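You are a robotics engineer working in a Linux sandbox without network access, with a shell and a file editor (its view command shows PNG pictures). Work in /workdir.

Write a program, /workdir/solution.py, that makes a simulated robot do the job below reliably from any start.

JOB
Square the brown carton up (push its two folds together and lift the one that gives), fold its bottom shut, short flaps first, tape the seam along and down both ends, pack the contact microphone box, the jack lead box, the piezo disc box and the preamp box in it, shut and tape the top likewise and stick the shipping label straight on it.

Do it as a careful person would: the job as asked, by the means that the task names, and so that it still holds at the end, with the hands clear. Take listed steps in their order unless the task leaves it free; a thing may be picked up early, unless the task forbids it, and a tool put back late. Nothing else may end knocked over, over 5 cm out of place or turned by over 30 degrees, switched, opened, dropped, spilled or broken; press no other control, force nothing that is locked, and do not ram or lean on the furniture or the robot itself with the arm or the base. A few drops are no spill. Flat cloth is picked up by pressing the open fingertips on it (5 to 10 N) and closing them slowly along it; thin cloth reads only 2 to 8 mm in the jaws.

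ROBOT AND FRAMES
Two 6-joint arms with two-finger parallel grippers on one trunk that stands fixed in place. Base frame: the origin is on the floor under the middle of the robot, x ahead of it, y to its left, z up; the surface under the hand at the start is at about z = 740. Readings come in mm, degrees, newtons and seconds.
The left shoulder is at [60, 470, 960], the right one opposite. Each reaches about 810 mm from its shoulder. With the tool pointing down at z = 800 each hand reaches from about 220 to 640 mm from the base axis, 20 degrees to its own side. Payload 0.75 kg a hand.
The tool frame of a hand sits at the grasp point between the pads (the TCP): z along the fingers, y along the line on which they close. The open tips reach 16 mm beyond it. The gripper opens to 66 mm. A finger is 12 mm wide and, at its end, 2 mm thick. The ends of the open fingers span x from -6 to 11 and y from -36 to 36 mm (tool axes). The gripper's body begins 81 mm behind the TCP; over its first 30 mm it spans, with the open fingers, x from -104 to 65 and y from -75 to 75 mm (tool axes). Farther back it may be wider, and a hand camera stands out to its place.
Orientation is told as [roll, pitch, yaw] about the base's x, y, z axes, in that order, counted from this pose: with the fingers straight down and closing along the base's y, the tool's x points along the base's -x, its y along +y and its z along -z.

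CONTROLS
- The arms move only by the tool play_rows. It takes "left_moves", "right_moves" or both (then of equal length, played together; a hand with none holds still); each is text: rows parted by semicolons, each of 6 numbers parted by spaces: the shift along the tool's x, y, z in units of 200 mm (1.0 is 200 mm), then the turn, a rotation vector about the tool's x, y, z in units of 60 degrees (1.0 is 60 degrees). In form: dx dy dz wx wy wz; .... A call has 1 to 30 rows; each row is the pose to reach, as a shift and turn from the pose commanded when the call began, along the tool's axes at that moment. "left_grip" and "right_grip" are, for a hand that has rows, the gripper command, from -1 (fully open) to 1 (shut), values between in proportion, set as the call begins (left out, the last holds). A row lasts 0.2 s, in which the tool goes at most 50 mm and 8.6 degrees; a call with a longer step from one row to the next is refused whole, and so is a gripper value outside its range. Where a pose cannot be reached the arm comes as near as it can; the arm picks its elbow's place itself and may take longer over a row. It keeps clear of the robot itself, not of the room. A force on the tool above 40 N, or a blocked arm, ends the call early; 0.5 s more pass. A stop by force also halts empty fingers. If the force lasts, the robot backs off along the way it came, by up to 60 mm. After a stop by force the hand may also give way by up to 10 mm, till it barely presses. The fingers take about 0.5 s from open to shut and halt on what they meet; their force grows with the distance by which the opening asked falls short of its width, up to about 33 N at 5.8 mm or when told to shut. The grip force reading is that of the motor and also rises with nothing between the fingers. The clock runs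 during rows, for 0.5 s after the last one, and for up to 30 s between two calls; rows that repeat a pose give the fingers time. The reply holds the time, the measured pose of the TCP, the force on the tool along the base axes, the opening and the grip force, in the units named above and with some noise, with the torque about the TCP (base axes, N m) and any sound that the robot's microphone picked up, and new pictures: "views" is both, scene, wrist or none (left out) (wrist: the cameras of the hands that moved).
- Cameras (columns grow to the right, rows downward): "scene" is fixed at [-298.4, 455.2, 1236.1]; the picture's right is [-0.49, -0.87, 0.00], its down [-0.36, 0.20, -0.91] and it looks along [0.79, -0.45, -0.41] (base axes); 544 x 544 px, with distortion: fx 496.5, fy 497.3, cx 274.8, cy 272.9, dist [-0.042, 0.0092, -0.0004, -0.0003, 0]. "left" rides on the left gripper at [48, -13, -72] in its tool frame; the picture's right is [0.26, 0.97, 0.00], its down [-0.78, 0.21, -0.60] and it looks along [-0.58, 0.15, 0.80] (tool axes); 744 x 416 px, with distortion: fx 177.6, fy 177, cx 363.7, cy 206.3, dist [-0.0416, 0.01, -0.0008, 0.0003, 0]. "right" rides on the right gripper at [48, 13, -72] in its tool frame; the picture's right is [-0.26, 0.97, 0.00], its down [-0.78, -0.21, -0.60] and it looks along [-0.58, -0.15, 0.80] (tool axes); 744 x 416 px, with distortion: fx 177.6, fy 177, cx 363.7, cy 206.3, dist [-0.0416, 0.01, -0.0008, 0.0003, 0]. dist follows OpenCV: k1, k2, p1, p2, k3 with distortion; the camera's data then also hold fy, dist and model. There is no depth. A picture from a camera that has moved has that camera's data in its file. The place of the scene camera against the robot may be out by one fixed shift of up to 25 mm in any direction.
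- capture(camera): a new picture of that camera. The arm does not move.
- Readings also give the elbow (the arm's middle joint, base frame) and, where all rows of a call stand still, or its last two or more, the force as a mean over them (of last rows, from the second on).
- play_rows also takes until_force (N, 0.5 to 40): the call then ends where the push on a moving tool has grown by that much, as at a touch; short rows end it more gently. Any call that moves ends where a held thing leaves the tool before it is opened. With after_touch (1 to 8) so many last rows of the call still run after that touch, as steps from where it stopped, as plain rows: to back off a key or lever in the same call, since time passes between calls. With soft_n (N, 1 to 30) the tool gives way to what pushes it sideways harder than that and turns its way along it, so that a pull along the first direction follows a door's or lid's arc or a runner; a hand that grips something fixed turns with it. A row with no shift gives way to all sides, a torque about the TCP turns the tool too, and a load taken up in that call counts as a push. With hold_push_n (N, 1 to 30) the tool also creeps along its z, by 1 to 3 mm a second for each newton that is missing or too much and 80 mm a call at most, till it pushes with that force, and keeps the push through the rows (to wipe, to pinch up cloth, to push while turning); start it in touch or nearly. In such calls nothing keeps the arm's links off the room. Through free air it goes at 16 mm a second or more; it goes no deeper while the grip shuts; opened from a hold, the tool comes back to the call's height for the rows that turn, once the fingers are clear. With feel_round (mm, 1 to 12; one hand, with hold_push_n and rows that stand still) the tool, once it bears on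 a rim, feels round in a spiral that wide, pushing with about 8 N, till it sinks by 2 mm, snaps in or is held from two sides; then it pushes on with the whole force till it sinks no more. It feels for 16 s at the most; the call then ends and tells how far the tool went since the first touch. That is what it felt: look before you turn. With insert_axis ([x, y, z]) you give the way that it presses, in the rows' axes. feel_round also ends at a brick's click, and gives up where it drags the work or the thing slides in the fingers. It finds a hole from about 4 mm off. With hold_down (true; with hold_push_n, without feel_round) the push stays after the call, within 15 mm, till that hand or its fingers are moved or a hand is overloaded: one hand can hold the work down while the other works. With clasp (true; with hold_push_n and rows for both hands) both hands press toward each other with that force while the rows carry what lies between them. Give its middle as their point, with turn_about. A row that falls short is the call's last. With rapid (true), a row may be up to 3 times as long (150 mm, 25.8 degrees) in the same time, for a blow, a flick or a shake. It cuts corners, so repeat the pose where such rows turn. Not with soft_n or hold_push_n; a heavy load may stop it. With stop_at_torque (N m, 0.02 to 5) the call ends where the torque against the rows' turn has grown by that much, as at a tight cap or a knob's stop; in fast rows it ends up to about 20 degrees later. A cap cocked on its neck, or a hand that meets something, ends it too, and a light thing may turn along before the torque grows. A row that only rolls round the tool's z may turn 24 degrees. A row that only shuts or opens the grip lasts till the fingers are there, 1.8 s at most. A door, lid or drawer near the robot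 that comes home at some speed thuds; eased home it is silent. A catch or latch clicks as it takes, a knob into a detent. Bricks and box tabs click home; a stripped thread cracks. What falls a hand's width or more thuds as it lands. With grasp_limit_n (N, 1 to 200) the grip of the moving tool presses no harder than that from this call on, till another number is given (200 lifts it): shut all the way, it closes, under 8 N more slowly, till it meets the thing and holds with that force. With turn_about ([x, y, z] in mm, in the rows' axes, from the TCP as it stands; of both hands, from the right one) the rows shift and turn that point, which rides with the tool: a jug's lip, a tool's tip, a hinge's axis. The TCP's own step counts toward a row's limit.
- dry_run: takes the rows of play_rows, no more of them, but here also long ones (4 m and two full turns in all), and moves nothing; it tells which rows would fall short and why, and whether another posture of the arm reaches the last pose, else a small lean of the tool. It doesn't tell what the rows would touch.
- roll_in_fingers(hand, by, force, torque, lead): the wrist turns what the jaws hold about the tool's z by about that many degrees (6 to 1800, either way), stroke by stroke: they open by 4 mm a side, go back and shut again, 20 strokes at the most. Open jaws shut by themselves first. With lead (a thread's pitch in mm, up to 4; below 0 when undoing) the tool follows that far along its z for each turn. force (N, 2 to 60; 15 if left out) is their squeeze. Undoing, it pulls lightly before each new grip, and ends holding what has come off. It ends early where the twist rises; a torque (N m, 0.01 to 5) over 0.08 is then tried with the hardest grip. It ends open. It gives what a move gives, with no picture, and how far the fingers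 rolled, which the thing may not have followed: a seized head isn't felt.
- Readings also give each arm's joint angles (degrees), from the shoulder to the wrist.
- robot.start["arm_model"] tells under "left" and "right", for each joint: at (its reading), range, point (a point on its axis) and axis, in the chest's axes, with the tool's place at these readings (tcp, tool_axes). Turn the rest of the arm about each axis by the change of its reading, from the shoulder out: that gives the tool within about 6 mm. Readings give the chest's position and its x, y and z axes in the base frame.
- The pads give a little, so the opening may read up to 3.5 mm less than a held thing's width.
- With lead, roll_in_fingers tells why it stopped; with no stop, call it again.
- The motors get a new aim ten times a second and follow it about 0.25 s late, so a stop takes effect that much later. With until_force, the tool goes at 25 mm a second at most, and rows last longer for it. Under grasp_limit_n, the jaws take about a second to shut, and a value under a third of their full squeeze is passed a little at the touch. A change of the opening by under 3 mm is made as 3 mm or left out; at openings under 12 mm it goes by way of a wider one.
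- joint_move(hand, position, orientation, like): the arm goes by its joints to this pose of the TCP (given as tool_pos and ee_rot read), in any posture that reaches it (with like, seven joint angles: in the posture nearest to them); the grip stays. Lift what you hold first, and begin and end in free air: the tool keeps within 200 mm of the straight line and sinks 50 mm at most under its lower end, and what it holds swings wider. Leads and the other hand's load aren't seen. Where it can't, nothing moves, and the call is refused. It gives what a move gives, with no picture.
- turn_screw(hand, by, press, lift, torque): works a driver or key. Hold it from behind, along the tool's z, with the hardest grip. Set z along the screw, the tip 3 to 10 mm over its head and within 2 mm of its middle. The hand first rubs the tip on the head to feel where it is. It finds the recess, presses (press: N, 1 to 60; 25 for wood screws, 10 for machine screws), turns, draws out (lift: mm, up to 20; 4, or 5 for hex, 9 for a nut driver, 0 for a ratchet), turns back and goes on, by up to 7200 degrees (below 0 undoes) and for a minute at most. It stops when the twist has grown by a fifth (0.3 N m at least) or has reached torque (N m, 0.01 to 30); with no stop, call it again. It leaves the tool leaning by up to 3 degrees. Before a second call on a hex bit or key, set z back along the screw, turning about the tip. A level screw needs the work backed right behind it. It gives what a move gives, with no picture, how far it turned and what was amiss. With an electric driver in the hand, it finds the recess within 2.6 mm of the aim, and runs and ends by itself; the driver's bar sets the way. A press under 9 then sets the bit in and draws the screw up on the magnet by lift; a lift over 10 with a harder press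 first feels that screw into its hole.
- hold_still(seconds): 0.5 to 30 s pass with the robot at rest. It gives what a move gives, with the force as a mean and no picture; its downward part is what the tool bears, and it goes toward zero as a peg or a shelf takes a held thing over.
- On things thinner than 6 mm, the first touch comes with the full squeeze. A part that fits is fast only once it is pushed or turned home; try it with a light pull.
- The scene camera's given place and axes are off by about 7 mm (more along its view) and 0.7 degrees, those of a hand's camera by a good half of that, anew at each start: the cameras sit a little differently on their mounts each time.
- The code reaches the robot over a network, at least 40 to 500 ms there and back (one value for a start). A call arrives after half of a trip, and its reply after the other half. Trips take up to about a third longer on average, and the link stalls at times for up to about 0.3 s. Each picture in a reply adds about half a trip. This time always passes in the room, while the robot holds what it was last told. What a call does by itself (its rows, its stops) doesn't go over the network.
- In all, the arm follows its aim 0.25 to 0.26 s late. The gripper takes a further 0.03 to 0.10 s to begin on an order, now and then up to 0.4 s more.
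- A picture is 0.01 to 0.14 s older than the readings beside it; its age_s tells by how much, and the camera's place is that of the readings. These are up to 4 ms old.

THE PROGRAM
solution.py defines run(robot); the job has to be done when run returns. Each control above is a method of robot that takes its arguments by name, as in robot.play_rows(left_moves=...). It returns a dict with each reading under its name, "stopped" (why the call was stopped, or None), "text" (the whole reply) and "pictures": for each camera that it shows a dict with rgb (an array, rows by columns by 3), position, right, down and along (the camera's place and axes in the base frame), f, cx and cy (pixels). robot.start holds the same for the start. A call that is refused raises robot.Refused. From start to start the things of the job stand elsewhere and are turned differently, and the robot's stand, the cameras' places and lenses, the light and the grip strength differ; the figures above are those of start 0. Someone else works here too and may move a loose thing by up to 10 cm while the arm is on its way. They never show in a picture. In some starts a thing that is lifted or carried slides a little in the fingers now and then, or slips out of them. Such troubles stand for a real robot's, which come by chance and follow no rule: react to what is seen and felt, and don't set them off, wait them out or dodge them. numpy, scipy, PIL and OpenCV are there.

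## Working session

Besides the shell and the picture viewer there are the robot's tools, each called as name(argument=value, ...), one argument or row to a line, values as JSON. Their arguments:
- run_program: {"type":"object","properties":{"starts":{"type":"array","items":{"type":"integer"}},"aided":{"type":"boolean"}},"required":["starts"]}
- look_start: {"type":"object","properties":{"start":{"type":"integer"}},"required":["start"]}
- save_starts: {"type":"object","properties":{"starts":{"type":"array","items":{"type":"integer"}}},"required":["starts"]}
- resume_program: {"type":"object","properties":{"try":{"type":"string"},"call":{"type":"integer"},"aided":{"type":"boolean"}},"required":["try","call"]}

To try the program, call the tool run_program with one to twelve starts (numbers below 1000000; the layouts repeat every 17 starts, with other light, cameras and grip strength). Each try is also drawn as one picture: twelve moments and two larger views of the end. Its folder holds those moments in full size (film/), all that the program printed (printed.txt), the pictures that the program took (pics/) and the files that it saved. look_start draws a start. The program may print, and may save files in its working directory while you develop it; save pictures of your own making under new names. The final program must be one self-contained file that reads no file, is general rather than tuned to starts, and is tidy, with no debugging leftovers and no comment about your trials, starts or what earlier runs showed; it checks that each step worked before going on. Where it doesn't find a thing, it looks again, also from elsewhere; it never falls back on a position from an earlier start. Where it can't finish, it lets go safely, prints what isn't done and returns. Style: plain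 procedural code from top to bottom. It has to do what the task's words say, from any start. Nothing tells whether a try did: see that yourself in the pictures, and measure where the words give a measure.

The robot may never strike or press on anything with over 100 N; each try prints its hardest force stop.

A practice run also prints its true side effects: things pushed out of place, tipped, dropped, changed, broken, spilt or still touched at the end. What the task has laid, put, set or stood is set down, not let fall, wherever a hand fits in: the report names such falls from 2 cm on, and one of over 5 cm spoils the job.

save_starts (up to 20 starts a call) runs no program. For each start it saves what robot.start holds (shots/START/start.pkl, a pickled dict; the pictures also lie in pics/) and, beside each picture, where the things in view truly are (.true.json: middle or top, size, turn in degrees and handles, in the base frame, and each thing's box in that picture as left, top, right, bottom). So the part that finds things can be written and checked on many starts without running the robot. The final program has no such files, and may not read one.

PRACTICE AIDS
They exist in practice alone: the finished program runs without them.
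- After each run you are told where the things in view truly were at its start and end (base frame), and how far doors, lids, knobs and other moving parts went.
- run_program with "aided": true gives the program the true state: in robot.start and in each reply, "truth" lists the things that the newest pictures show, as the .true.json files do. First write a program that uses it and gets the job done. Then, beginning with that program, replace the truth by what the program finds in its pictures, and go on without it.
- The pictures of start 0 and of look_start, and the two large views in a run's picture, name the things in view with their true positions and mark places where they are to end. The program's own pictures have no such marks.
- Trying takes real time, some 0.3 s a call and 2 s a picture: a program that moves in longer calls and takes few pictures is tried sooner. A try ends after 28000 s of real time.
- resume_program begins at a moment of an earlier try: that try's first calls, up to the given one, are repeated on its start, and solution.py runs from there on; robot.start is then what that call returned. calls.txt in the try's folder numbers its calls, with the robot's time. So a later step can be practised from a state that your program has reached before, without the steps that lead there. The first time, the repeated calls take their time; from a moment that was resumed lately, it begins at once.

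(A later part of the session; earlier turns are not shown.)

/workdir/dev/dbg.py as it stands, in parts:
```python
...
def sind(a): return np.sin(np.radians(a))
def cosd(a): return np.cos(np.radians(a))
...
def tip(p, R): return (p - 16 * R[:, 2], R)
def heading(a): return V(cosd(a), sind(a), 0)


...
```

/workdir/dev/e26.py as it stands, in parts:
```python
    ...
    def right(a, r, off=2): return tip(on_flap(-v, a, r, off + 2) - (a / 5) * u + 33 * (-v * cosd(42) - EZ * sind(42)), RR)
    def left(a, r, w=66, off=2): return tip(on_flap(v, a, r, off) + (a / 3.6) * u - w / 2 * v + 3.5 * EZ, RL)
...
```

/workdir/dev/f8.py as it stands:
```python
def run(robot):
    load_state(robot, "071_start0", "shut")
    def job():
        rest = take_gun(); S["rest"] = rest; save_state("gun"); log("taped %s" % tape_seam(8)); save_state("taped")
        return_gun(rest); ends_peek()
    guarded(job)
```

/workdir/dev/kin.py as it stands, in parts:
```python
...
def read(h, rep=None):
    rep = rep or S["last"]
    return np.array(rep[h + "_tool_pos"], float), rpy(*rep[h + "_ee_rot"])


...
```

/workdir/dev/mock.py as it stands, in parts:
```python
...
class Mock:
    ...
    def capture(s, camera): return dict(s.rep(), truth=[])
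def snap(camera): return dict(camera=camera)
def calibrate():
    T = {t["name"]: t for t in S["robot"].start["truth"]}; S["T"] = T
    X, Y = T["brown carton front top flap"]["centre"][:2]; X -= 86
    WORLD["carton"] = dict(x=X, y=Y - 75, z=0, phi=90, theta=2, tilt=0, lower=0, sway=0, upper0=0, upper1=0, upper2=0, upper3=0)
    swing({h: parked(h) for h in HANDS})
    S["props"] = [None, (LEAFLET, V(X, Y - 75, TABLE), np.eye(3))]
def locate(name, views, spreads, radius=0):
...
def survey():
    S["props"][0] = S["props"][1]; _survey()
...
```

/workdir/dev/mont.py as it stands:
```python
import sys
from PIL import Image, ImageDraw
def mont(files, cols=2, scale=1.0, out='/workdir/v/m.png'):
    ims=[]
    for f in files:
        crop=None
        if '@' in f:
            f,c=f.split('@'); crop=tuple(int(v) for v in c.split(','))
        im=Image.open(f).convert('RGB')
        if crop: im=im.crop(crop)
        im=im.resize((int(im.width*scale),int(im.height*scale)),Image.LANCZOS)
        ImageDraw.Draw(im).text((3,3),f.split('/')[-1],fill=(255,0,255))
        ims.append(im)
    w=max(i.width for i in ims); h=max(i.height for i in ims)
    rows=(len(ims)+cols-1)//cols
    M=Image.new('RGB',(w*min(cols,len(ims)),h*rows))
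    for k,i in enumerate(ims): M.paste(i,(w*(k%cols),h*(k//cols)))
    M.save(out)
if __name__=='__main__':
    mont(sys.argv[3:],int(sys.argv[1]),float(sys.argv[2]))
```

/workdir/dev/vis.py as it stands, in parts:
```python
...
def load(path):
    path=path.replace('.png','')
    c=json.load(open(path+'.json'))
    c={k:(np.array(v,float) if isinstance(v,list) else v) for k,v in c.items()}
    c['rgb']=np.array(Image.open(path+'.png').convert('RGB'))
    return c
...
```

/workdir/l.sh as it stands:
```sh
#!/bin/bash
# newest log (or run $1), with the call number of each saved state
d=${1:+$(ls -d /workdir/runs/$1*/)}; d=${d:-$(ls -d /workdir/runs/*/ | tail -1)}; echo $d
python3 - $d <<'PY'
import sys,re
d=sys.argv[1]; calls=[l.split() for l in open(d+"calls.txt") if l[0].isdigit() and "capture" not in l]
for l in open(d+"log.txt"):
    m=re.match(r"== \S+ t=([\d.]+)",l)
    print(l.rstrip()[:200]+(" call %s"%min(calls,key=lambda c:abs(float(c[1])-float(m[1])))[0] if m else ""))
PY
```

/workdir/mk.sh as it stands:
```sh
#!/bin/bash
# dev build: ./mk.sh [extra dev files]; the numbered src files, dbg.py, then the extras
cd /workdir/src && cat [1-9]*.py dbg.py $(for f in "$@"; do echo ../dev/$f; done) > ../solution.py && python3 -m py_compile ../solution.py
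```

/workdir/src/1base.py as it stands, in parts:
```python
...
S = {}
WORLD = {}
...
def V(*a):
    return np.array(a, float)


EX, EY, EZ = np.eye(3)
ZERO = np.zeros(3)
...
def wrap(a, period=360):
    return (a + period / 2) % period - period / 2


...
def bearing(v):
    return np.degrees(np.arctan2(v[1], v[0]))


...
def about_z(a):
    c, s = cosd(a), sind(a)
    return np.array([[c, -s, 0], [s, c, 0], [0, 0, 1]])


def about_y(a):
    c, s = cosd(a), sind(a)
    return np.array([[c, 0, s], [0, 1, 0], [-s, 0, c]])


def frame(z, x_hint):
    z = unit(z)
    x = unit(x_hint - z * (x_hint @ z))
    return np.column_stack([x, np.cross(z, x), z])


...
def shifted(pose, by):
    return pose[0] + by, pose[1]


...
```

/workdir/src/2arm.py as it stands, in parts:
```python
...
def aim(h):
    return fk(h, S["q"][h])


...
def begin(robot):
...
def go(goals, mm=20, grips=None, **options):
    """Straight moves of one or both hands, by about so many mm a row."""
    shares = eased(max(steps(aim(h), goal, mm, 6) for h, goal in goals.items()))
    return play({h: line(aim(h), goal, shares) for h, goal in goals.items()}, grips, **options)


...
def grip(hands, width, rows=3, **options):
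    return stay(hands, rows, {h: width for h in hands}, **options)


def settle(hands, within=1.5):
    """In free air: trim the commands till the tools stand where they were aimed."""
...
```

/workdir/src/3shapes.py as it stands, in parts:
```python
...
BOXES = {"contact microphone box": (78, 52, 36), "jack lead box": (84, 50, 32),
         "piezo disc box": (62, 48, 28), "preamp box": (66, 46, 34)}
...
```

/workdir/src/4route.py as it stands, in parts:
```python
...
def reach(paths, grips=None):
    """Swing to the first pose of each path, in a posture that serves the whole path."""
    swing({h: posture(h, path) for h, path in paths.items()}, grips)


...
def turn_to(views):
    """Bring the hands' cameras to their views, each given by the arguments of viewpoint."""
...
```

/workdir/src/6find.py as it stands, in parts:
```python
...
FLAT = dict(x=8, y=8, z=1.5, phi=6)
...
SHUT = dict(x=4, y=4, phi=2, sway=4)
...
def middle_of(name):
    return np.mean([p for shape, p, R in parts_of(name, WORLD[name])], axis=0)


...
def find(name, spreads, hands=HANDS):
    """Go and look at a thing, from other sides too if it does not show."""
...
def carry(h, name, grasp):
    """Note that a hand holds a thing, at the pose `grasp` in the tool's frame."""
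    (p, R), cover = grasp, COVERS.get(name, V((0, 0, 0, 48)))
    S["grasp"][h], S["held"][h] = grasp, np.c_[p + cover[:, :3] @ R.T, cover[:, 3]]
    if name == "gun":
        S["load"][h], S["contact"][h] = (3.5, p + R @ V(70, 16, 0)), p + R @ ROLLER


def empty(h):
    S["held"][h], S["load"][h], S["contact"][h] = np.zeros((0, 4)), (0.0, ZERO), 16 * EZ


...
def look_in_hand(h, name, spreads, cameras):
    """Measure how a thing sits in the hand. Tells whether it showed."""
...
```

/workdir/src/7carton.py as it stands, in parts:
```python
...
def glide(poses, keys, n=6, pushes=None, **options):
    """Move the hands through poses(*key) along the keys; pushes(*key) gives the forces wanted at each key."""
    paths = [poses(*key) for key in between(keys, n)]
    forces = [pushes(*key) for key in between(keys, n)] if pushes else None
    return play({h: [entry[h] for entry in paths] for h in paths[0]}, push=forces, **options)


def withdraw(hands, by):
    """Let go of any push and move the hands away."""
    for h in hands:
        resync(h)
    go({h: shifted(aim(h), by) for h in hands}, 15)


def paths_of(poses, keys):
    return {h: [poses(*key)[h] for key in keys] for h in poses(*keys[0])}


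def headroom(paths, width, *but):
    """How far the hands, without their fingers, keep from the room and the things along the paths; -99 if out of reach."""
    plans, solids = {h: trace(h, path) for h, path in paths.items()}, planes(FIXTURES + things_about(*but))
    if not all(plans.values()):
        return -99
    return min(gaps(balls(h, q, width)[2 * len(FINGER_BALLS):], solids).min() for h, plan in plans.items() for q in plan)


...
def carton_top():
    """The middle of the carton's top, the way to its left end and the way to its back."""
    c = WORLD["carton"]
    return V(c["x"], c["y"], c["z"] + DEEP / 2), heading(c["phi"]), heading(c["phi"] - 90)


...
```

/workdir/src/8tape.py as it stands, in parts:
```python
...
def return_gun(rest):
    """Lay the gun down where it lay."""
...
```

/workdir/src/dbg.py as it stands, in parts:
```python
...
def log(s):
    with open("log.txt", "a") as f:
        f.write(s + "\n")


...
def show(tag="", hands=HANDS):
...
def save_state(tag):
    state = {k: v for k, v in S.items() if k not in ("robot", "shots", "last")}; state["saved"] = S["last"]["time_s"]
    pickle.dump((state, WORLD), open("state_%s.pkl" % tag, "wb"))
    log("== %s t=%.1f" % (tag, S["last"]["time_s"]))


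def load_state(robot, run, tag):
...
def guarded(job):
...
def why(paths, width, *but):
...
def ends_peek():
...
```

resume_program(
  try="071_start0",
  call=383,
  aided=true,
)

```text
start 0: the program ran to its end; ended at 863 s after 104 calls; force stops 0; side effects: none; picture: runs/073_start0/film.png
truly, at the start (base frame, mm): brown carton middle [424.0, 85.0, 742.0], turned -90.0 degrees; contact microphone box middle [418.0, 416.0, 767.0], turned 76.0 degrees; brown carton inside top [382.0, 85.0, 818.0], turned -90.0 degrees; jack lead box middle [453.0, 251.0, 764.0], turned -176.0 degrees; piezo disc box middle [603.0, 314.0, 762.0], turned 47.0 degrees; preamp box middle [312.0, 270.0, 766.0], turned 41.0 degrees; shipping label middle [427.0, -441.0, 815.0], turned -84.0 degrees; brown carton back bottom flap middle [338.0, -65.0, 751.0], turned to 0.0 degrees (shut 90.0, open 0.0); brown carton back wall middle [425.0, -65.0, 751.0], turned to 178.0 degrees (shut 90.0, open 0.0); brown carton right bottom flap middle [342.0, -95.0, 744.0], turned to -0.0 degrees (shut 90.0, open 0.0); brown carton front bottom flap middle [338.0, 85.0, 742.0], turned to 0.0 degrees (shut 90.0, open 0.0); brown carton left bottom flap middle [342.0, 115.0, 748.0], turned to 0.0 degrees (shut 90.0, open 0.0); brown carton back top flap middle [511.0, -65.0, 751.0], turned to 0.0 degrees (shut 90.0, open 0.0); brown carton left wall middle [424.0, 115.0, 748.0], turned to 2.0 degrees (shut 90.0, open 0.0); brown carton front top flap middle [511.0, 85.0, 742.0], turned to 0.0 degrees (shut 90.0, open 0.0); brown carton left top flap middle [507.0, 115.0, 748.0], turned to 0.0 degrees (shut 90.0, open 0.0)
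truly, at the end (base frame, mm): brown carton middle [442.0, 23.0, 790.0], turned -42.0 degrees; shipping label middle [427.0, -441.0, 815.0], turned -84.0 degrees; brown carton left top flap middle [336.0, 14.0, 834.0], turned to 90.4 degrees (shut 90.0, open 0.0); brown carton left wall middle [309.0, 41.0, 790.0], turned to 92.1 degrees (shut 90.0, open 0.0); brown carton right top flap middle [440.0, -77.0, 834.0], turned to 90.5 degrees (shut 90.0, open 0.0); brown carton right wall middle [467.0, -104.0, 790.0], turned to 92.1 degrees (shut 90.0, open 0.0); red tape gun middle [447.0, -262.0, 769.0], turned 6.0 degrees; brown carton front top flap middle [416.0, -5.0, 838.0], turned to 90.3 degrees (shut 90.0, open 0.0); brown carton back top flap middle [360.0, -58.0, 838.0], turned to 90.3 degrees (shut 90.0, open 0.0); brown carton back wall middle [334.0, -86.0, 790.0], turned to 87.9 degrees (shut 90.0, open 0.0); label feeder middle [453.0, -438.0, 777.0], turned -84.0 degrees; order board middle [442.0, 357.0, 744.0], turned -83.0 degrees; carton leaflet middle [812.0, 7.0, 873.0], turned -79.0 degrees
truly, parts that move: brown carton back bottom flap turns from 90 (shut) to 0 (open) degrees: 0 at the start, 0 to 90.1 on the way, 90 at the end; brown carton back wall turns from 90 (shut) to 0 (open) degrees: 178 at the start, 87.8 to 178 on the way, 87.9 at the end; brown carton right bottom flap turns from 90 (shut) to 0 (open) degrees: -0 at the start, -0 to 89.8 on the way, 89.7 at the end; brown carton front bottom flap turns from 90 (shut) to 0 (open) degrees: 0 at the start, 0 to 90 on the way, 90 at the end; brown carton left bottom flap turns from 90 (shut) to 0 (open) degrees: 0 at the start, 0 to 89.8 on the way, 89.7 at the end; brown carton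 back top flap turns from 90 (shut) to 0 (open) degrees: 0 at the start, -52.4 to 90.4 on the way, 90.3 at the end; brown carton left wall turns from 90 (shut) to 0 (open) degrees: 2 at the start, 2 to 92.2 on the way, 92.1 at the end; brown carton front top flap turns from 90 (shut) to 0 (open) degrees: 0 at the start, -26.5 to 90.4 on the way, 90.3 at the end
```

```bash
cd /workdir && ./l.sh
```

```text
/workdir/runs/073_start0/
  see#2 gun 0.86 [398,-286,770] phi 7 tilt 0 || err [-1, -1, 1] yaw -1 tilt 0
gun t=735.1 | r [400,-287,769] off [2,-1,1] F [-3,-1,2] w 21.7
== gun t=738.2 call 393
  see#4 gun 0.71 [-1,-1,-2] phi 1 tilt 86 || err [-3, -2, -1] yaw 35 tilt 87
grasp [-1.   0.7 -0.6] [156.3  31.  100.4]
  see#6 carton 0.78 [387,-32,790] phi 137 th 88 89/92/90/92 || [388,-32,790] yaw -43 tilt 90 phi 137 th 92 b 90/?/?/90 t 90/90/90/90
  -142 -52 -40 read [-140,0,-50] F [6,-7,-1] w 21.7 true [-140,3,-50] lean -40 tip -0 c [-1,0]
  -130 -52 -40 read [-130,0,-54] F [-9,11,-9] w 21.7 true [-131,3,-55] lean -40 tip 0 c [-1,0]
  -120 -52 -40 read [-118,-3,-51] F [-14,9,-8] w 21.9 true [-122,1,-54] lean -39 tip -1 c [-1,0] r
  -120 -32 -38 read [-112,-2,-31] F [-14,8,-10] w 22.6 true [-122,2,-41] lean -34 tip -1 c [0,0] snap, r
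  -120 -12 -30 read [-108,0,-10] F [-12,8,-9] w 22.9 true [-122,1,-20] lean -25 tip 1 c [0,0] r
  -120  -6 -26 read [-107,2,-3] F [-8,8,-8] w 22.9 true [-123,2,-13] lean -21 tip 2 c [0,0] r
  -116   9 -21 read [-110,3,9] F [-7,10,-6] w 22.0 true [-116,6,6] lean -19 tip -1 c [0,0]
  -114  10 -21 read [-110,2,10] F [-7,10,-6] w 21.9 true [-116,6,7] lean -18 tip -1 c [0,0]
  -110  11 -21 read [-109,1,10] F [-8,11,-5] w 21.9 true [-116,4,8] lean -18 tip -1 c [0,0]
  -108  12 -21 read [-95,3,14] F [-3,10,-5] w 21.8 true [-99,6,12] lean -20 tip -1 c [0,0]
  -104  13 -21 read [-92,2,14] F [-6,11,-5] w 21.7 true [-96,4,11] lean -20 tip -0 c [0,0]
  -102  14 -21 read [-89,2,15] F [-6,11,-5] w 21.7 true [-90,4,13] lean -21 tip -0 c [0,0]
   -94  14 -20 read [-85,-1,12] F [-4,10,-2] w 21.7 true [-86,3,12] lean -20 tip -0 c [0,0]
   -80  14 -18 read [-79,-3,11] F [-4,8,2] w 21.7 true [-75,1,12] lean -19 tip -0 c [0,0] r
   -55  14 -16 read [-54,-2,10] F [-4,7,3] w 21.7 true [-49,2,13] lean -18 tip -0 c [0,0] r
   -30  14 -15 read [-30,-1,10] F [-3,7,1] w 21.7 true [-24,1,12] lean -17 tip 0 c [0,0] r
behind t=795.6 | l [420,24,856] off [0,-5,4] F [1,-1,27] w 65.7
  see#8 carton 0.81 [387,-32,790] phi 138 th 88 89/92/90/92 || [388,-32,790] yaw -43 tilt 90 phi 137 th 92 b ?/?/90/? t 90/91/90/90
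     5  14 -12 read [7,-2,10] F [-4,7,2] w 21.7 true [12,1,12] lean -14 tip -0 c [0,2] r
    40  14  -5 read [40,-3,10] F [-1,-2,6] w 21.7 true [48,0,13] lean -7 tip 0 c [0,2] r
    70  14  12 read [68,1,12] F [-4,-3,10] w 21.7 true [73,3,13] lean 12 tip -0 c [0,2] r
  see#10 carton 0.82 [387,-32,790] phi 137 th 88 89/92/90/92 || [388,-32,790] yaw -43 tilt 90 th 92 b ?/?/90/? t 90/91/90/?
    92  14  28 read [80,0,11] F [-6,-6,4] w 21.7 true [79,2,14] lean 31 tip 1 c [0,1]
   108  13  40 read [106,-1,12] F [-6,-7,0] w 21.7 true [106,1,13] lean 41 tip -0 c [0,1] r
   118   4  48 read [118,-5,-8] F [-9,-8,-4] w 21.7 true [118,-3,-8] lean 46 tip 0 c [0,1]
   120 -10  55 read [109,-2,-20] F [-5,-8,-2] w 22.2 true [119,2,-28] lean 49 tip -1 c [0,1] r
   120 -30  59 read [108,-1,-37] F [-5,-8,0] w 22.6 true [119,-3,-49] lean 53 tip 1 c [0,1] rsnap, r
   120 -52  59 read [107,-1,-54] F [7,0,0] w 22.6 true [119,-3,-66] lean 53 tip 1 c [0,1] snap, rsnap, r
   120 -52  50 read [105,-1,-50] F [12,11,-9] w 22.6 true [120,-5,-61] lean 46 tip 1 c [0,1]
   120 -52  42 read [106,-4,-50] F [10,10,-6] w 22.6 true [121,-7,-59] lean 37 tip 1 c [0,1]
   123 -52  35 read [113,-3,-51] F [10,9,-6] w 22.6 true [131,-8,-58] lean 29 tip 1 c [0,1]
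   126 -52  28 read [120,-3,-50] F [11,10,-4] w 22.6 true [136,-8,-54] lean 22 tip 2 c [0,1]
   150 -42  28 read [159,-1,-45] F [-8,-9,-4] w 22.6 true [176,-6,-48] lean 20 tip 1 c [0,1]
   150  39  15 read [155,0,38] F [5,7,-6] w 22.1 true [168,1,38] lean 10 tip -0 c [0,1] snap
taped False
== taped t=830.7 call 473
gun down t=848.8 | r [401,-285,769] off [2,1,2] F [-4,-4,5] w 21.7
```

View /workdir/runs/073_start0/ends.jpg

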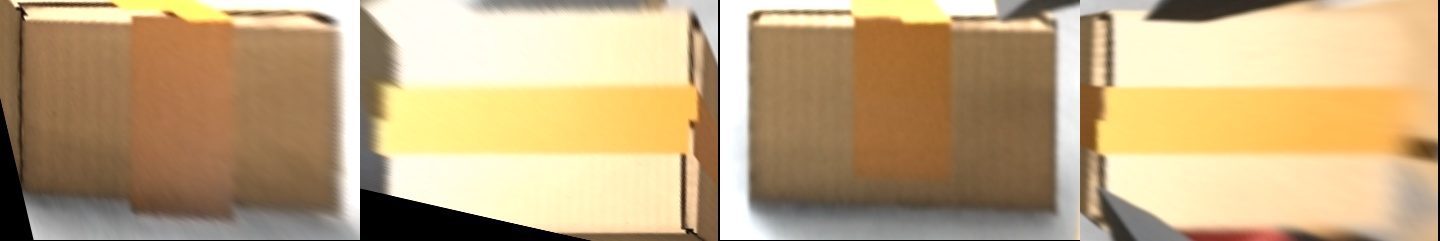

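```bash
cd /workdir; cat dev/e37.py dev/e38.py; cut -c1-260 runs/051_start2/log.txt | head -30;  cut -c1-260 runs/052_start2/log.txt | head -30; python3 - <<'E'
import json,glob
for s in range(17):
    T={}
    for c in ("scene","left","right"):
        for t in json.load(open(f"/workdir/shots/{s}/pics/000_{c}.true.json"))["things"]: T[t["name"]]=t
    print(s,[(k[:5],[int(x) for x in T[k]["centre"][:2]],int(T[k]["yaw"])) for k in ("shipping label","label feeder","red tape gun") if k in T])
E
```

```text
def label_truth():
    for t in S["last"].get("truth", []):
        if "label" in t["name"]: log("   label %s yaw %s tilt %s z %s" % (t["centre"], t["yaw"], t["tilt"], t["foot_top_z"]))

def nip(at, yaw, pitch, back=0, up=1):
    z = heading(yaw) * cosd(pitch) - EZ * sind(pitch)
    return tip(at - back * z, frame(z, up * heading(yaw + 90)))

def run(robot):
    load_state(robot, "045_start2")
    for h in HANDS:
        S["point"][h] = V(0, 0, 16); S["trim"][h] = np.zeros(6)
    h = "right"
    L, a = V(504, -426, 813), -8
    at = L - (57 - 15) * heading(a)
    c, phi = V(389, -20, 914), 141
    put = c + 37 * heading(phi + 90) - 42 * heading(phi)
    P = lambda at, yaw, back=0: nip(at, yaw - 15, 25, back, -1)
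    go({h: (S["aim"][h][0] + V(-40, -60, 40), S["aim"][h][1])}, grips={h: 26})
    q = posture_for(h, [P(at + 90 * EZ, a, 30), P(at - 5 * EZ, a, 30), P(at, a), P(at + 160 * EZ, a)]); log(str(q.round()))
    swing({h: q}, views="both"); show("swung", [h])
    go({h: P(at - 10 * EZ, a, 30)}, mm=15); settle([h]); snap("right"); show("before", [h])
    go({h: P(at, a)}, mm=6, views="both"); show("in", [h]); label_truth()
    grip(h, 0, rows=4, grasp_limit_n=200, views="both"); show("shut", [h]); label_truth()
    go({h: P(at + 15 * EZ - 10 * heading(a), a)}, mm=4, views="both"); show("lift", [h]); label_truth()
    go({h: P(at + 60 * EZ - 30 * heading(a), a)}, mm=6, views="both"); show("lift", [h]); label_truth()
    go({h: P(at + 160 * EZ, a)}, mm=15, views="both"); show("lift", [h]); label_truth()
    path = line(S["aim"][h], P(put + 60 * EZ, phi), 30)
    print(follow(h, path) is not None)
    q = posture_for(h, [P(put + 60 * EZ, phi), P(put, phi)]); log(str(q.round()))
    for qq in joint_line(h, S["q"][h], q)[::3]: log("  %s %s" % (fk(h, qq)[0].round(), fk(h, qq)[1][:, 1].round(1)))
    swing({h: q}, views="both"); show("above", [h]); label_truth()
def label_truth():
    for t in S["last"].get("truth", []):
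        if "label" in t["name"] and t["centre"][1] > -300:
            c = V(*t["centre"]) - V(389, -20, 914)
            log("   label along %.0f across %.0f yaw %s tilt %s z %s" % (c @ heading(141), c @ heading(51), t["yaw"], t["tilt"], t["foot_top_z"]))

def nip(at, yaw, pitch, back=0, up=1):
    z = heading(yaw) * cosd(pitch) - EZ * sind(pitch)
    return tip(at - back * z, frame(z, up * heading(yaw + 90)))

def run(robot):
    load_state(robot, "051_start2")
    h = "right"
    c, phi = V(389, -20, 914), 141
    u, v = heading(phi), heading(phi - 90)
    put = c - 37 * v - 42 * u
    P = lambda at, yaw, back=0, pitch=25: nip(at, yaw - 15, pitch, back, -1)
    go({h: P(put + 30 * EZ - 15 * u, phi)}, mm=6, views="both"); show("down", [h]); label_truth()
    go({h: P(put + 10 * EZ - 19 * u, phi)}, mm=4, views="both"); show("down", [h]); label_truth()
    RL = frame(-EZ * cosd(40) - u * sind(40), u)
    L = lambda along, z, across=-37: tip(c + along * u + across * v + z * EZ, RL)
    swing({"left": posture_for("left", [L(20, 90), L(20, 0)])}, {"left": 30})
    go({"left": L(15, 20)}, mm=15, views="both"); show("left above", ["left"]); label_truth()
    go({"left": L(15, 3)}, mm=4, push={"left": -8 * EZ}, views="both"); show("left press", ["left"]); label_truth()
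    go({"left": L(-15, 3)}, mm=4, views="both"); show("left slide", ["left"]); label_truth()
    grip(h, 14, views="both"); show("open", [h]); label_truth()
    go({h: P(put + 10 * EZ - 45 * u, phi)}, mm=4, views="both"); show("back", [h]); label_truth()
    go({h: P(put + 60 * EZ - 70 * u - 70 * v, phi - 30)}, mm=15, views="both"); show("back", [h]); label_truth()
    go({"left": L(-58, 3)}, mm=4, views="both"); show("left slide", ["left"]); label_truth()
    go({"left": L(-50, 60)}, mm=10, push={"left": 0 * EZ}, views="both"); show("left up", ["left"]); label_truth()
[  35.    3.  144. -102.   52.   53.]
swung t=331.5  | r [423,-403,922] off [-1,1,0] F [4,4,-5] w 25.9
   truth: Kb=90 Kw=89 brown carton [341, -79, 864] yaw -39.0 tilt 90 fb=90 lb=90 lt=-1 lw=91 rb=92
before t=335.6  | r [425,-404,822] off [1,0,0] F [1,0,4] w 25.9
in t=337.4  | r [446,-416,816] off [-3,-2,-3] F [-4,-1,4] w 25.9
   label [504.0, -426.0, 815.0] yaw -98.0 tilt 0 z [814.0, 816.0]
   label [530.0, -430.0, 777.0] yaw -98.0 tilt 0 z [740.0, 815.0]
shut t=339.1  | r [448,-415,822] off [-1,0,2] F [-12,-1,15] w 2.4
   label [505.0, -427.0, 819.0] yaw -101.0 tilt 1 z [815.0, 823.0]
   label [530.0, -430.0, 777.0] yaw -98.0 tilt 0 z [740.0, 815.0]
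lift t=340.8  | r [436,-416,831] off [-3,-3,-4] F [3,2,-7] w 0.0
   label [494.0, -430.0, 825.0] yaw -103.0 tilt 4 z [815.0, 835.0]
   label [530.0, -430.0, 777.0] yaw -98.0 tilt 0 z [740.0, 815.0]
lift t=343.3  | r [415,-414,875] off [-4,-4,-4] F [4,2,-6] w 0.0
   label [466.0, -424.0, 847.0] yaw -103.0 tilt 34 z [815.0, 879.0]
   label [530.0, -430.0, 777.0] yaw -98.0 tilt 0 z [740.0, 815.0]
lift t=345.5  | r [446,-415,975] off [-3,-1,-5] F [0,2,-6] w 0.0
   label [495.0, -424.0, 943.0] yaw -103.0 tilt 37 z [908.0, 977.0]
   label [530.0, -430.0, 777.0] yaw -98.0 tilt 0 z [740.0, 815.0]
[  28.   37.   72. -116.  -89.  -21.]
  [ 465. -388.  976.] [-0.4  0.1 -0.9]
  [ 500. -307.  968.] [-0.5 -0.  -0.8]
  [ 515. -231.  966.] [-0.5 -0.2 -0.8]
  [ 512. -164.  968.] [-0.4 -0.3 -0.8]
  [ 494. -114.  971.] [-0.3 -0.5 -0.8]
  [467. -84. 975.] [-0.1 -0.5 -0.9]
  [436. -75. 978.] [ 0.1 -0.5 -0.9]
  [407. -87. 981.] [ 0.2 -0.3 -0.9]
above t=350.6  | r [407,-87,979] off [0,0,-2] F [-9,-4,1] w 0.0
   label [385.0, -47.0, 949.0] yaw 42.0 tilt 38 z [915.0, 983.0]
down t=352.5  | r [420,-96,950] off [1,0,0] F [-4,-2,2] w 0.0
   label along -23 across -22 yaw 42.0 tilt 21 z [913.0, 954.0]
down t=354.4  | r [421,-99,928] off [-1,0,-2] F [1,0,2] w 0.0
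   label along -24 across -22 yaw 42.0 tilt 3 z [913.0, 932.0]
left above t=358.0  | l [345,-32,945] off [-1,1,-1] F [0,-2,3] w 30.0
   label along -24 across -22 yaw 43.0 tilt 2 z [913.0, 930.0]
left press t=359.8  | l [345,-30,929] off [-1,3,0] F [-4,6,17] w 30.0
   label along -24 across -22 yaw 43.0 tilt 1 z [913.0, 930.0]
left slide t=362.1  | l [361,-53,928] off [-8,-1,-1] F [-8,12,15] w 30.2
   label along -32 across -22 yaw 42.0 tilt 0 z [913.0, 930.0]
open t=363.6  | r [427,-104,927] off [5,-5,-4] F [1,-2,4] w 13.8
   label along -33 across -22 yaw 42.0 tilt 0 z [913.0, 923.0]
back t=365.7  | r [441,-115,929] off [-1,1,-2] F [-11,-4,1] w 14.0
   label along -34 across -23 yaw 42.0 tilt 0 z [913.0, 919.0]
back t=368.0  | r [409,-189,977] off [-1,-1,-4] F [8,3,-4] w 14.0
   label along -34 across -23 yaw 42.0 tilt 0 z [913.0, 916.0]
left slide t=370.9  | l [396,-81,928] off [-7,-2,-1] F [-7,10,13] w 30.0
   label along -77 across -22 yaw 43.0 tilt 0 z [913.0, 916.0]
left up t=372.8  | l [397,-74,977] off [0,-1,-9] F [1,-3,-5] w 30.0
   label along -76 across -19 yaw 43.0 tilt 0 z [913.0, 916.0]
0 [('shipp', [427, -441], -84)]
1 [('shipp', [500, -476], -92)]
2 [('shipp', [504, -426], -98), ('red t', [498, -258], 6)]
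3 [('shipp', [448, -424], -102)]
4 [('shipp', [425, -417], -87)]
5 [('shipp', [445, -431], -95)]
6 [('shipp', [437, -427], -81)]
7 [('shipp', [481, -467], -92)]
8 [('shipp', [420, -433], -94)]
9 [('shipp', [414, -435], -72)]
10 [('shipp', [453, -523], -86)]
11 [('shipp', [428, -527], -97)]
12 [('shipp', [451, -479], -102)]
13 [('shipp', [400, -435], -88)]
14 [('shipp', [453, -422], -91)]
15 [('shipp', [448, -426], -98)]
16 [('shipp', [454, -485], -79)]
```

```bash
cd /workdir && ls runs/051_start2/pics | grep png | tr '\n' ' '; ls runs/052_start2/pics | grep png | tr '\n' ' '; python3 - <<'E'
import glob,subprocess
a=sorted(glob.glob('runs/051_start2/pics/*right.png')); b=sorted(glob.glob('runs/052_start2/pics/*right.png'))
l=sorted(glob.glob('runs/052_start2/pics/*left.png')); s=sorted(glob.glob('runs/052_start2/pics/*scene.png'))
B="@180,0,580,330"
subprocess.run(["python3","dev/mont.py","4","1.0"]+[f+B for f in a[1:8]+b[:2]+l[1:2]]+[s[-1]+"@160,130,460,380",s[1]+"@160,130,460,380"])
E
```

```text
240_scene.png 243_right.png 243_scene.png 247_right.png 248_right.png 248_scene.png 249_right.png 249_scene.png 250_right.png 250_scene.png 251_right.png 251_scene.png 252_right.png 252_scene.png 253_right.png 253_scene.png 255_right.png 255_scene.png 256_right.png 256_scene.png 257_right.png 257_scene.png 259_left.png 259_scene.png 260_left.png 260_scene.png 261_left.png 261_scene.png 262_right.png 262_scene.png 263_right.png 263_scene.png 264_right.png 264_scene.png 265_left.png 265_scene.png 266_left.png 266_scene.png 
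```

View /workdir/v/m.png

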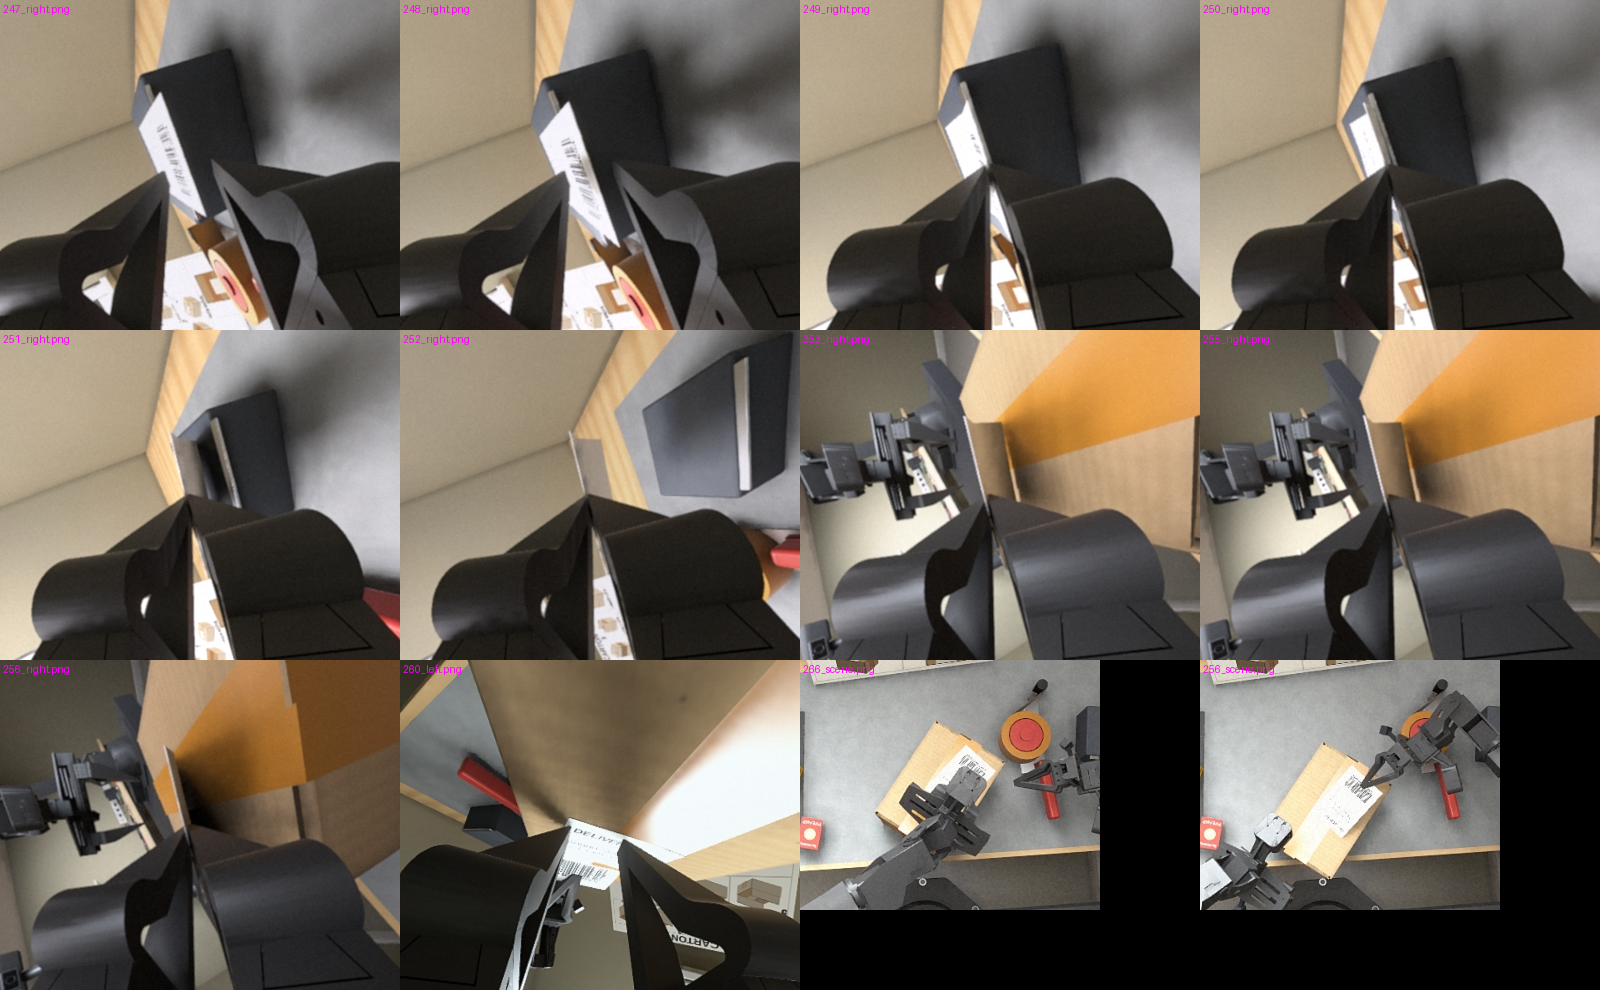

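```bash
cd /workdir && cat > src/91label.py <<'E'
# ---------------------------------------------------------------- the label

LABEL_IN_HAND = dict(x=4, y=4, z=4, phi=5, roll=3, pitch=7)
NIP, DROOP, ASIDE = 47, 37, -35


def nip(at, phi, turn):
    """The pose of jaws that lie one above the other at a point of the label, whose length runs along phi."""
    return tip(at, about_z(phi) @ about_y(25) @ about_z(turn) @ frame(EX, -EY))


def pick_label():
    """Pinch the edge of the label that overhangs its feeder and peel it off. Gives the fingers' turn from its length."""
    label = find("label", FLAT, ["right"])
    phi, edge = label["phi"], middle_of("label") - NIP * heading(label["phi"])

    def poses(turn, back, up):
        return {"right": nip(edge - back * heading(phi) + up * EZ, phi, turn)}

    def keys(turn):
        return [(turn, *key) for key in ((32, 60), (28, 0), (0, -1), (10, 15), (30, 60), (10, 160))]

    turn = max(range(-45, 16, 10), key=lambda turn: min(headroom(paths_of(poses, keys(turn)), 26, "label"), 12) - abs(turn + 10) / 8)
    log("turn %d" % turn); why(paths_of(poses, keys(turn)), 26, "label")  #dbg
    reach(paths_of(poses, keys(turn)), {"right": 26})
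    for part in (keys(turn)[:2], keys(turn)[1:3]):
        glide(poses, part, 5)
        settle(["right"])
    grip(["right"], 0, 4)
    show("nipped", ["right"]); true_label()  #dbg
    glide(poses, keys(turn)[2:], 7)
    (p, R), hanging = nip(ZERO, 0, turn), about_y(DROOP)
    carry("right", "label", (R.T @ (NIP * hanging[:, 0] - p), R.T @ hanging))
    del WORLD["label"]
    return turn


def lay_label(turn):
    """Hang the label over the front flap, set it straight, and lower it from its far end on."""
    top, u, v = carton_top()
    reach({"right": [nip(top + ASIDE * v + along * u + height * EZ, bearing(u), turn) for along, height in ((-28, 85), (-48, 12))]})
    settle(["right"])
    for view in ((210, -14, 55), (260, 5, 60), (240, -30, 45)):
        turn_to({"left": (top + ASIDE * v + 40 * EZ, *view)})
        if look_in_hand("right", "label", LABEL_IN_HAND, ["left", "scene"]):
            break
    locate("carton", [snap("left"), snap("scene")], SHUT)
    (top, u, v), (p, R), (place, axes) = carton_top(), aim("right"), S["grasp"]["right"]
    R = about_z(wrap(bearing(u) + 90 - bearing(R @ axes[:, 1]))) @ R
    start = tip(top + (ASIDE - (R @ (place - 16 * EZ)) @ v) * v - 28 * u + 2 * EZ, R)
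    go({"right": shifted(start, 75 * EZ)}, 8)
    settle(["right"], 1)
    true_label()  #dbg
    for back, height in ((0, 58), (-16, 30), (-20, 10)):
        go({"right": shifted(start, back * u + height * EZ)}, 5)
        true_label()  #dbg
    WORLD["label"] = dict(zip("xyz", top + ASIDE * v + 2 * EZ), phi=bearing(u), roll=0, pitch=0)


def press_label():
    """Pin the label with the left hand, draw the right one out, and press the label down all along."""
    top, u, v = carton_top()

    def poses(along, height, force):
        return {"left": tip(top + along * u + ASIDE * v + height * EZ, frame(-EZ * cosd(40) - u * sind(40), u))}

    def dab(along):
        glide(poses, [(along, 16, 0), (along, 4, 0), (along, 4, 9), (along, 4, 9)], 3, lambda *key: {"left": -key[2] * EZ})

    empty("right")
    reach(paths_of(poses, [(25, 60, 0), (-48, 4, 0)]), {"left": 40})
    go(poses(20, 16, 0), 12)
    settle(["left"])
    dab(20)
    grip(["right"], 14)
    go({"right": shifted(aim("right"), -28 * u + 3 * EZ)}, 5)
    go({"right": shifted(aim("right"), -50 * u - 60 * v + 60 * EZ)}, 16)
    for last, along in zip((20, 50, 35, 5, -10, -24, -37), (50, 35, 5, -10, -24, -37, -50)):
        glide(poses, [(last, 4, 9), (last, 4, 0), (last, 18, 0), (along, 16, 0)], 2, lambda *key: {"left": -key[2] * EZ})
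        dab(along)
        true_label()  #dbg
    withdraw(["left"], 70 * EZ)


E
cat >> src/dbg.py <<'E'


def true_label():
    T = {t["name"]: t for c in ("scene", "left") for t in S["robot"].capture(camera=c).get("truth") or []}
    if "shipping label" in T and "brown carton left wall" in T:
        t = T["shipping label"]; top, u, v = carton_top()
        u = heading(wrap(T["brown carton"]["yaw"] - bearing(u), 180) + bearing(u)) if "brown carton" in T else u
        d = V(*t["centre"]) - T["brown carton left wall"]["centre"] + 106.75 * u
        log("   label along %.0f across %.0f yaw %.0f tilt %s z %s" % (d @ u, d @ np.cross(u, EZ), wrap(t["yaw"] + 90 - bearing(u), 180), t["tilt"], t["foot_top_z"]))
E
cat > dev/f9.py <<'E'
def run(robot):
    load_state(robot, "073_start0", "taped")
    def job():
        S["draw"] = True
        return_gun(S["rest"]); find("carton", SHUT); save_state("top")
        turn = pick_label(); S["turn"] = turn; save_state("label")
        lay_label(turn); press_label()
        find("label", FLAT); ends_peek()
    guarded(job)
E
cat > dev/fm2.py <<'E'
def run(robot):
    begin(robot)
    def job():
        calibrate(); survey()
        for n in BOXES: del WORLD[n]
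        WORLD["carton"].update(x=387, y=-30, z=790, phi=138, theta=90, tilt=90, lower=90, upper0=90, upper1=90, upper2=90, upper3=90)
        lay_label(pick_label()); press_label(); find("label", FLAT)
    guarded(job)
E
./mk.sh fm2.py; python3 dev/mock.py $(seq 0 16); cat /tmp/mock/log.txt | grep -v nipped | paste -sd' ' | sed 's/####/\n/g' | cut -c1-250
```

```text
mock 0 ok: 49 calls, t=114, cpu 0.6
mock 1 ok: 50 calls, t=124, cpu 0.6
mock 2 ok: 48 calls, t=123, cpu 0.8
mock 3 ok: 47 calls, t=121, cpu 0.8
mock 4 ok: 49 calls, t=117, cpu 0.6
mock 5 ok: 48 calls, t=123, cpu 0.8
mock 6 ok: 49 calls, t=115, cpu 0.6
mock 7 ok: 49 calls, t=114, cpu 0.6
mock 8 ok: 49 calls, t=125, cpu 0.8
mock 9 ok: 49 calls, t=114, cpu 0.6
mock 10 ok: 14 calls, t=32, cpu 0.3
mock 11 ok: 49 calls, t=113, cpu 0.6
mock 12 ok: 48 calls, t=122, cpu 0.8
mock 13 ok: 49 calls, t=117, cpu 0.6
mock 14 ok: 50 calls, t=118, cpu 0.6
mock 15 ok: 47 calls, t=118, cpu 0.8
mock 16 ok: 14 calls, t=32, cpu 0.3

 0 turn -35   room r 5 slab step 3/14 ball 9 at [204, -357, 879] 
 1 turn -15   room r 17 baseR step 10/14 ball 13 at [197, -426, 1090] 
 2 turn -15   room r 30 baseR step 5/14 ball 19 at [171, -403, 1117] 
 3 turn -15   room r 17 gun1 step 3/14 ball 4 at [262, -355, 810] 
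 4 turn -35   room r 5 slab step 3/14 ball 9 at [207, -322, 879] 
 5 turn -25   room r 14 slab step 3/14 ball 9 at [225, -333, 886] 
 6 turn -35   room r 5 slab step 3/14 ball 9 at [210, -355, 879] 
 7 turn -25   room r 20 slab step 3/14 ball 10 at [232, -367, 898] 
 8 turn -25   room r 12 slab step 4/14 ball 9 at [212, -340, 886] 
 9 turn -45   room r -4 slab step 4/14 ball 9 at [202, -366, 870] 
 10 turn 15   room r 12 baseR step 10/14 ball 13 at [163, -563, 1090] Traceback (most recent call last): | Failed: an arm has no posture for the next step 
 11 turn -35   room r 6 gun1 step 4/14 ball 4 at [269, -443, 803] 
 12 turn -25   room r 6 gun1 step 3/14 ball 4 at [274, -393, 807] 
 13 turn -35   room r -3 slab step 3/14 ball 8 at [210, -355, 867] 
 14 turn -25   room r 16 slab step 3/14 ball 9 at [227, -339, 886] 
 15 turn -15   room r 17 baseR step 11/14 ball 13 at [161, -376, 1104] 
 16 turn 15   room r 16 baseR step 10/14 ball 13 at [172, -558, 1090] Traceback (most recent call last): | Failed: an arm has no posture for the next step
```

```bash
cd /workdir && python3 - <<'E'
s=open('src/91label.py').read()
s=s.replace('def nip(at, phi, turn):','def nip(at, phi, turn, pitch=25):').replace('about_y(25) @ about_z(turn)','about_y(pitch) @ about_z(turn)')
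a=s.index('    def poses(turn, back, up)'); b=s.index('    (p, R), hanging')
s=s[:a]+'''    def poses(turn, pitch, back, up):
        return {"right": nip(edge - back * heading(phi) + up * EZ, phi, turn, pitch)}

    def course(turn, pitch):
        return [(turn, pitch, *key) for key in ((24, 60), (20, 0), (0, -1), (8, 15))] + [(turn, 25, 22, 60), (turn, 25, -10, 140)]

    def merit(keys):
        return min(headroom(paths_of(poses, keys), 26, "label"), 12) - abs(keys[0][0] + 10) / 6 - keys[0][1] / 3

    keys = max((course(turn, pitch) for turn in range(-40, 1, 10) for pitch in (25, 31, 37)), key=merit)
    turn = keys[0][0]
    log("turn %d %d" % keys[0][:2]); why(paths_of(poses, keys), 26, "label")  #dbg
    reach(paths_of(poses, keys), {"right": 26})
    for part in (keys[:2], keys[1:3]):
        glide(poses, part, 5)
        settle(["right"])
    grip(["right"], 0, 4)
    show("nipped", ["right"]); true_label()  #dbg
    glide(poses, keys[2:], 7)
'''+s[b:]
open('src/91label.py','w').write(s)
E
./mk.sh fm2.py; python3 dev/mock.py $(seq 0 16) | grep -v " ok: [45]"; cat /tmp/mock/log.txt | grep -v nipped | paste -sd' ' | sed 's/####/\n/g' | cut -c1-250
```

```text
 0 turn -40 31   room r 15 slab step 3/12 ball 9 at [226, -342, 888] 
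 1 turn -10 25   room r 21 baseR step 7/12 ball 14 at [196, -439, 1108] 
 2 turn -10 25   room r 33 baseR step 4/12 ball 19 at [172, -410, 1120] 
 3 turn -10 25   room r 18 slab step 3/12 ball 9 at [227, -344, 892] 
 4 turn -30 31   room r 24 slab step 3/12 ball 9 at [215, -335, 898] 
 5 turn -20 25   room r 15 slab step 3/12 ball 9 at [226, -348, 889] 
 6 turn -30 25   room r 9 slab step 3/12 ball 9 at [212, -368, 883] 
 7 turn -20 25   room r 20 baseR step 0/12 ball 14 at [190, -404, 1104] 
 8 turn -30 31   room r 24 slab step 3/12 ball 9 at [222, -326, 898] 
 9 turn -40 25   room r -7 baseR step 9/12 ball 13 at [150, -391, 1077] 
 10 turn -40 25   room r 12 slab step 3/12 ball 10 at [227, -400, 885] 
 11 turn -30 25   room r 7 baseR step 9/12 ball 13 at [180, -412, 1084] 
 12 turn -20 25   room r 16 gun1 step 3/12 ball 4 at [277, -403, 809] 
 13 turn -40 31   room r 14 slab step 3/12 ball 9 at [207, -322, 888] 
 14 turn -20 25   room r 18 slab step 3/12 ball 9 at [229, -354, 889] 
 15 turn -10 25   room r 12 baseR step 9/12 ball 13 at [170, -386, 1091] 
 16 turn -40 31   room r 18 baseR step 0/12 ball 14 at [183, -407, 1105]
```

```bash
cd /workdir && ./mk.sh f9.py
```

```text
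(no output)
```

resume_program(
  try="073_start0",
  call=473,
  aided=true,
)

```text
start 0: the program ran to its end; ended at 982 s after 95 calls; force stops 0; side effects: none; picture: runs/074_start0/film.png
truly, at the start (base frame, mm): brown carton middle [424.0, 85.0, 742.0], turned -90.0 degrees; contact microphone box middle [418.0, 416.0, 767.0], turned 76.0 degrees; brown carton inside top [382.0, 85.0, 818.0], turned -90.0 degrees; jack lead box middle [453.0, 251.0, 764.0], turned -176.0 degrees; piezo disc box middle [603.0, 314.0, 762.0], turned 47.0 degrees; preamp box middle [312.0, 270.0, 766.0], turned 41.0 degrees; shipping label middle [427.0, -441.0, 815.0], turned -84.0 degrees; brown carton back bottom flap middle [338.0, -65.0, 751.0], turned to 0.0 degrees (shut 90.0, open 0.0); brown carton back wall middle [425.0, -65.0, 751.0], turned to 178.0 degrees (shut 90.0, open 0.0); brown carton right bottom flap middle [342.0, -95.0, 744.0], turned to -0.0 degrees (shut 90.0, open 0.0); brown carton front bottom flap middle [338.0, 85.0, 742.0], turned to 0.0 degrees (shut 90.0, open 0.0); brown carton left bottom flap middle [342.0, 115.0, 748.0], turned to 0.0 degrees (shut 90.0, open 0.0); brown carton back top flap middle [511.0, -65.0, 751.0], turned to 0.0 degrees (shut 90.0, open 0.0); brown carton left wall middle [424.0, 115.0, 748.0], turned to 2.0 degrees (shut 90.0, open 0.0); brown carton front top flap middle [511.0, 85.0, 742.0], turned to 0.0 degrees (shut 90.0, open 0.0); brown carton left top flap middle [507.0, 115.0, 748.0], turned to 0.0 degrees (shut 90.0, open 0.0)
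truly, at the end (base frame, mm): brown carton middle [442.0, 24.0, 790.0], turned -43.0 degrees; shipping label middle [363.0, -53.0, 840.0], turned 48.0 degrees; brown carton left top flap middle [337.0, 15.0, 834.0], turned to 90.0 degrees (shut 90.0, open 0.0); brown carton left wall middle [310.0, 42.0, 790.0], turned to 92.1 degrees (shut 90.0, open 0.0); brown carton right top flap middle [440.0, -76.0, 834.0], turned to 90.0 degrees (shut 90.0, open 0.0); brown carton right wall middle [467.0, -103.0, 790.0], turned to 92.1 degrees (shut 90.0, open 0.0); red tape gun middle [446.0, -263.0, 769.0], turned 6.0 degrees; brown carton back top flap middle [360.0, -57.0, 838.0], turned to 90.3 degrees (shut 90.0, open 0.0); brown carton front top flap middle [417.0, -4.0, 838.0], turned to 90.3 degrees (shut 90.0, open 0.0); brown carton back wall middle [334.0, -85.0, 790.0], turned to 87.9 degrees (shut 90.0, open 0.0); label feeder middle [453.0, -438.0, 777.0], turned -84.0 degrees; order board middle [442.0, 357.0, 744.0], turned -83.0 degrees; carton leaflet middle [812.0, 7.0, 873.0], turned -79.0 degrees
truly, parts that move: brown carton back bottom flap turns from 90 (shut) to 0 (open) degrees: 0 at the start, 0 to 0 on the way, 0 at the end; brown carton back wall turns from 90 (shut) to 0 (open) degrees: 178 at the start, 87.8 to 178 on the way, 87.9 at the end; brown carton right bottom flap turns from 90 (shut) to 0 (open) degrees: -0 at the start, -0 to -0 on the way, -0 at the end; brown carton front bottom flap turns from 90 (shut) to 0 (open) degrees: 0 at the start, 0 to 0 on the way, 0 at the end; brown carton left bottom flap turns from 90 (shut) to 0 (open) degrees: 0 at the start, 0 to 0 on the way, 0 at the end; brown carton back top flap turns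 from 90 (shut) to 0 (open) degrees: 0 at the start, 0 to 90.4 on the way, 90.3 at the end; brown carton left wall turns from 90 (shut) to 0 (open) degrees: 2 at the start, 2 to 92.2 on the way, 92.1 at the end; brown carton front top flap turns from 90 (shut) to 0 (open) degrees: 0 at the start, 0 to 90.4 on the way, 90.3 at the end
```

```bash
cd /workdir && ./l.sh; ls runs/074_start0
```

```text
/workdir/runs/074_start0/
gun down t=848.8 | r [400,-286,770] off [1,-1,2] F [-4,-2,3] w 21.7
  see#3 carton 0.86 [386,-33,790] phi 137 th 88 89/92/90/92 || [388,-32,790] yaw -42 tilt 90 phi 137 th 92 b ?/?/?/? t 90/90/90/90
== top t=859.0 call 484
  see#5 label 0.93 [422,-442,816] phi 5 tilt 0 || err [-5, -1, 1] yaw -1 tilt 0
turn -40 31
  room r 15 slab step 3/12 ball 9 at [223, -341, 889]
nipped t=877.3 | r [365,-437,826] off [1,0,5] F [-4,3,9] w 3.1
   label along -303 across -279 yaw 48 tilt 0 z [815.0, 824.0]
== label t=882.8 call 500
  see#7 label 0.92 [1,-0,3] phi -0 tilt 35 || err [-2, 0, 2] yaw 42 tilt 38
  see#9 carton 0.86 [385,-30,790] phi 137 th 88 89/92/90/92 || [388,-32,790] yaw -42 tilt 90 phi 137 th 92 b ?/?/?/? t 90/90/90/90
   label along 14 across -35 yaw 0 tilt 39 z [854.0, 919.0]
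   label along 14 across -34 yaw 0 tilt 37 z [839.0, 903.0]
   label along 6 across -34 yaw 0 tilt 19 z [839.0, 876.0]
   label along 4 across -34 yaw 1 tilt 2 z [839.0, 856.0]
   label along 3 across -33 yaw 2 tilt 0 z [839.0, 841.0]
   label along 3 across -33 yaw 2 tilt 0 z [839.0, 841.0]
   label along 3 across -33 yaw 2 tilt 0 z [839.0, 841.0]
   label along 3 across -33 yaw 2 tilt 0 z [839.0, 841.0]
   label along 3 across -33 yaw 2 tilt 0 z [839.0, 841.0]
   label along 3 across -33 yaw 1 tilt 0 z [839.0, 840.0]
   label along 3 across -33 yaw 1 tilt 0 z [839.0, 840.0]
  see#12 label 0.95 [361,-54,840] phi 138 tilt 0 || err [-2, -1, 0] yaw 0 tilt 0
calls.txt
ends.jpg
film
film.png
log.txt
pics
printed.txt
see_003_car.jpg
see_005_lab.jpg
see_007_lab.jpg
see_009_car.jpg
see_012_lab.jpg
shots.pkl
solution.py
state_label.pkl
state_top.pkl
```

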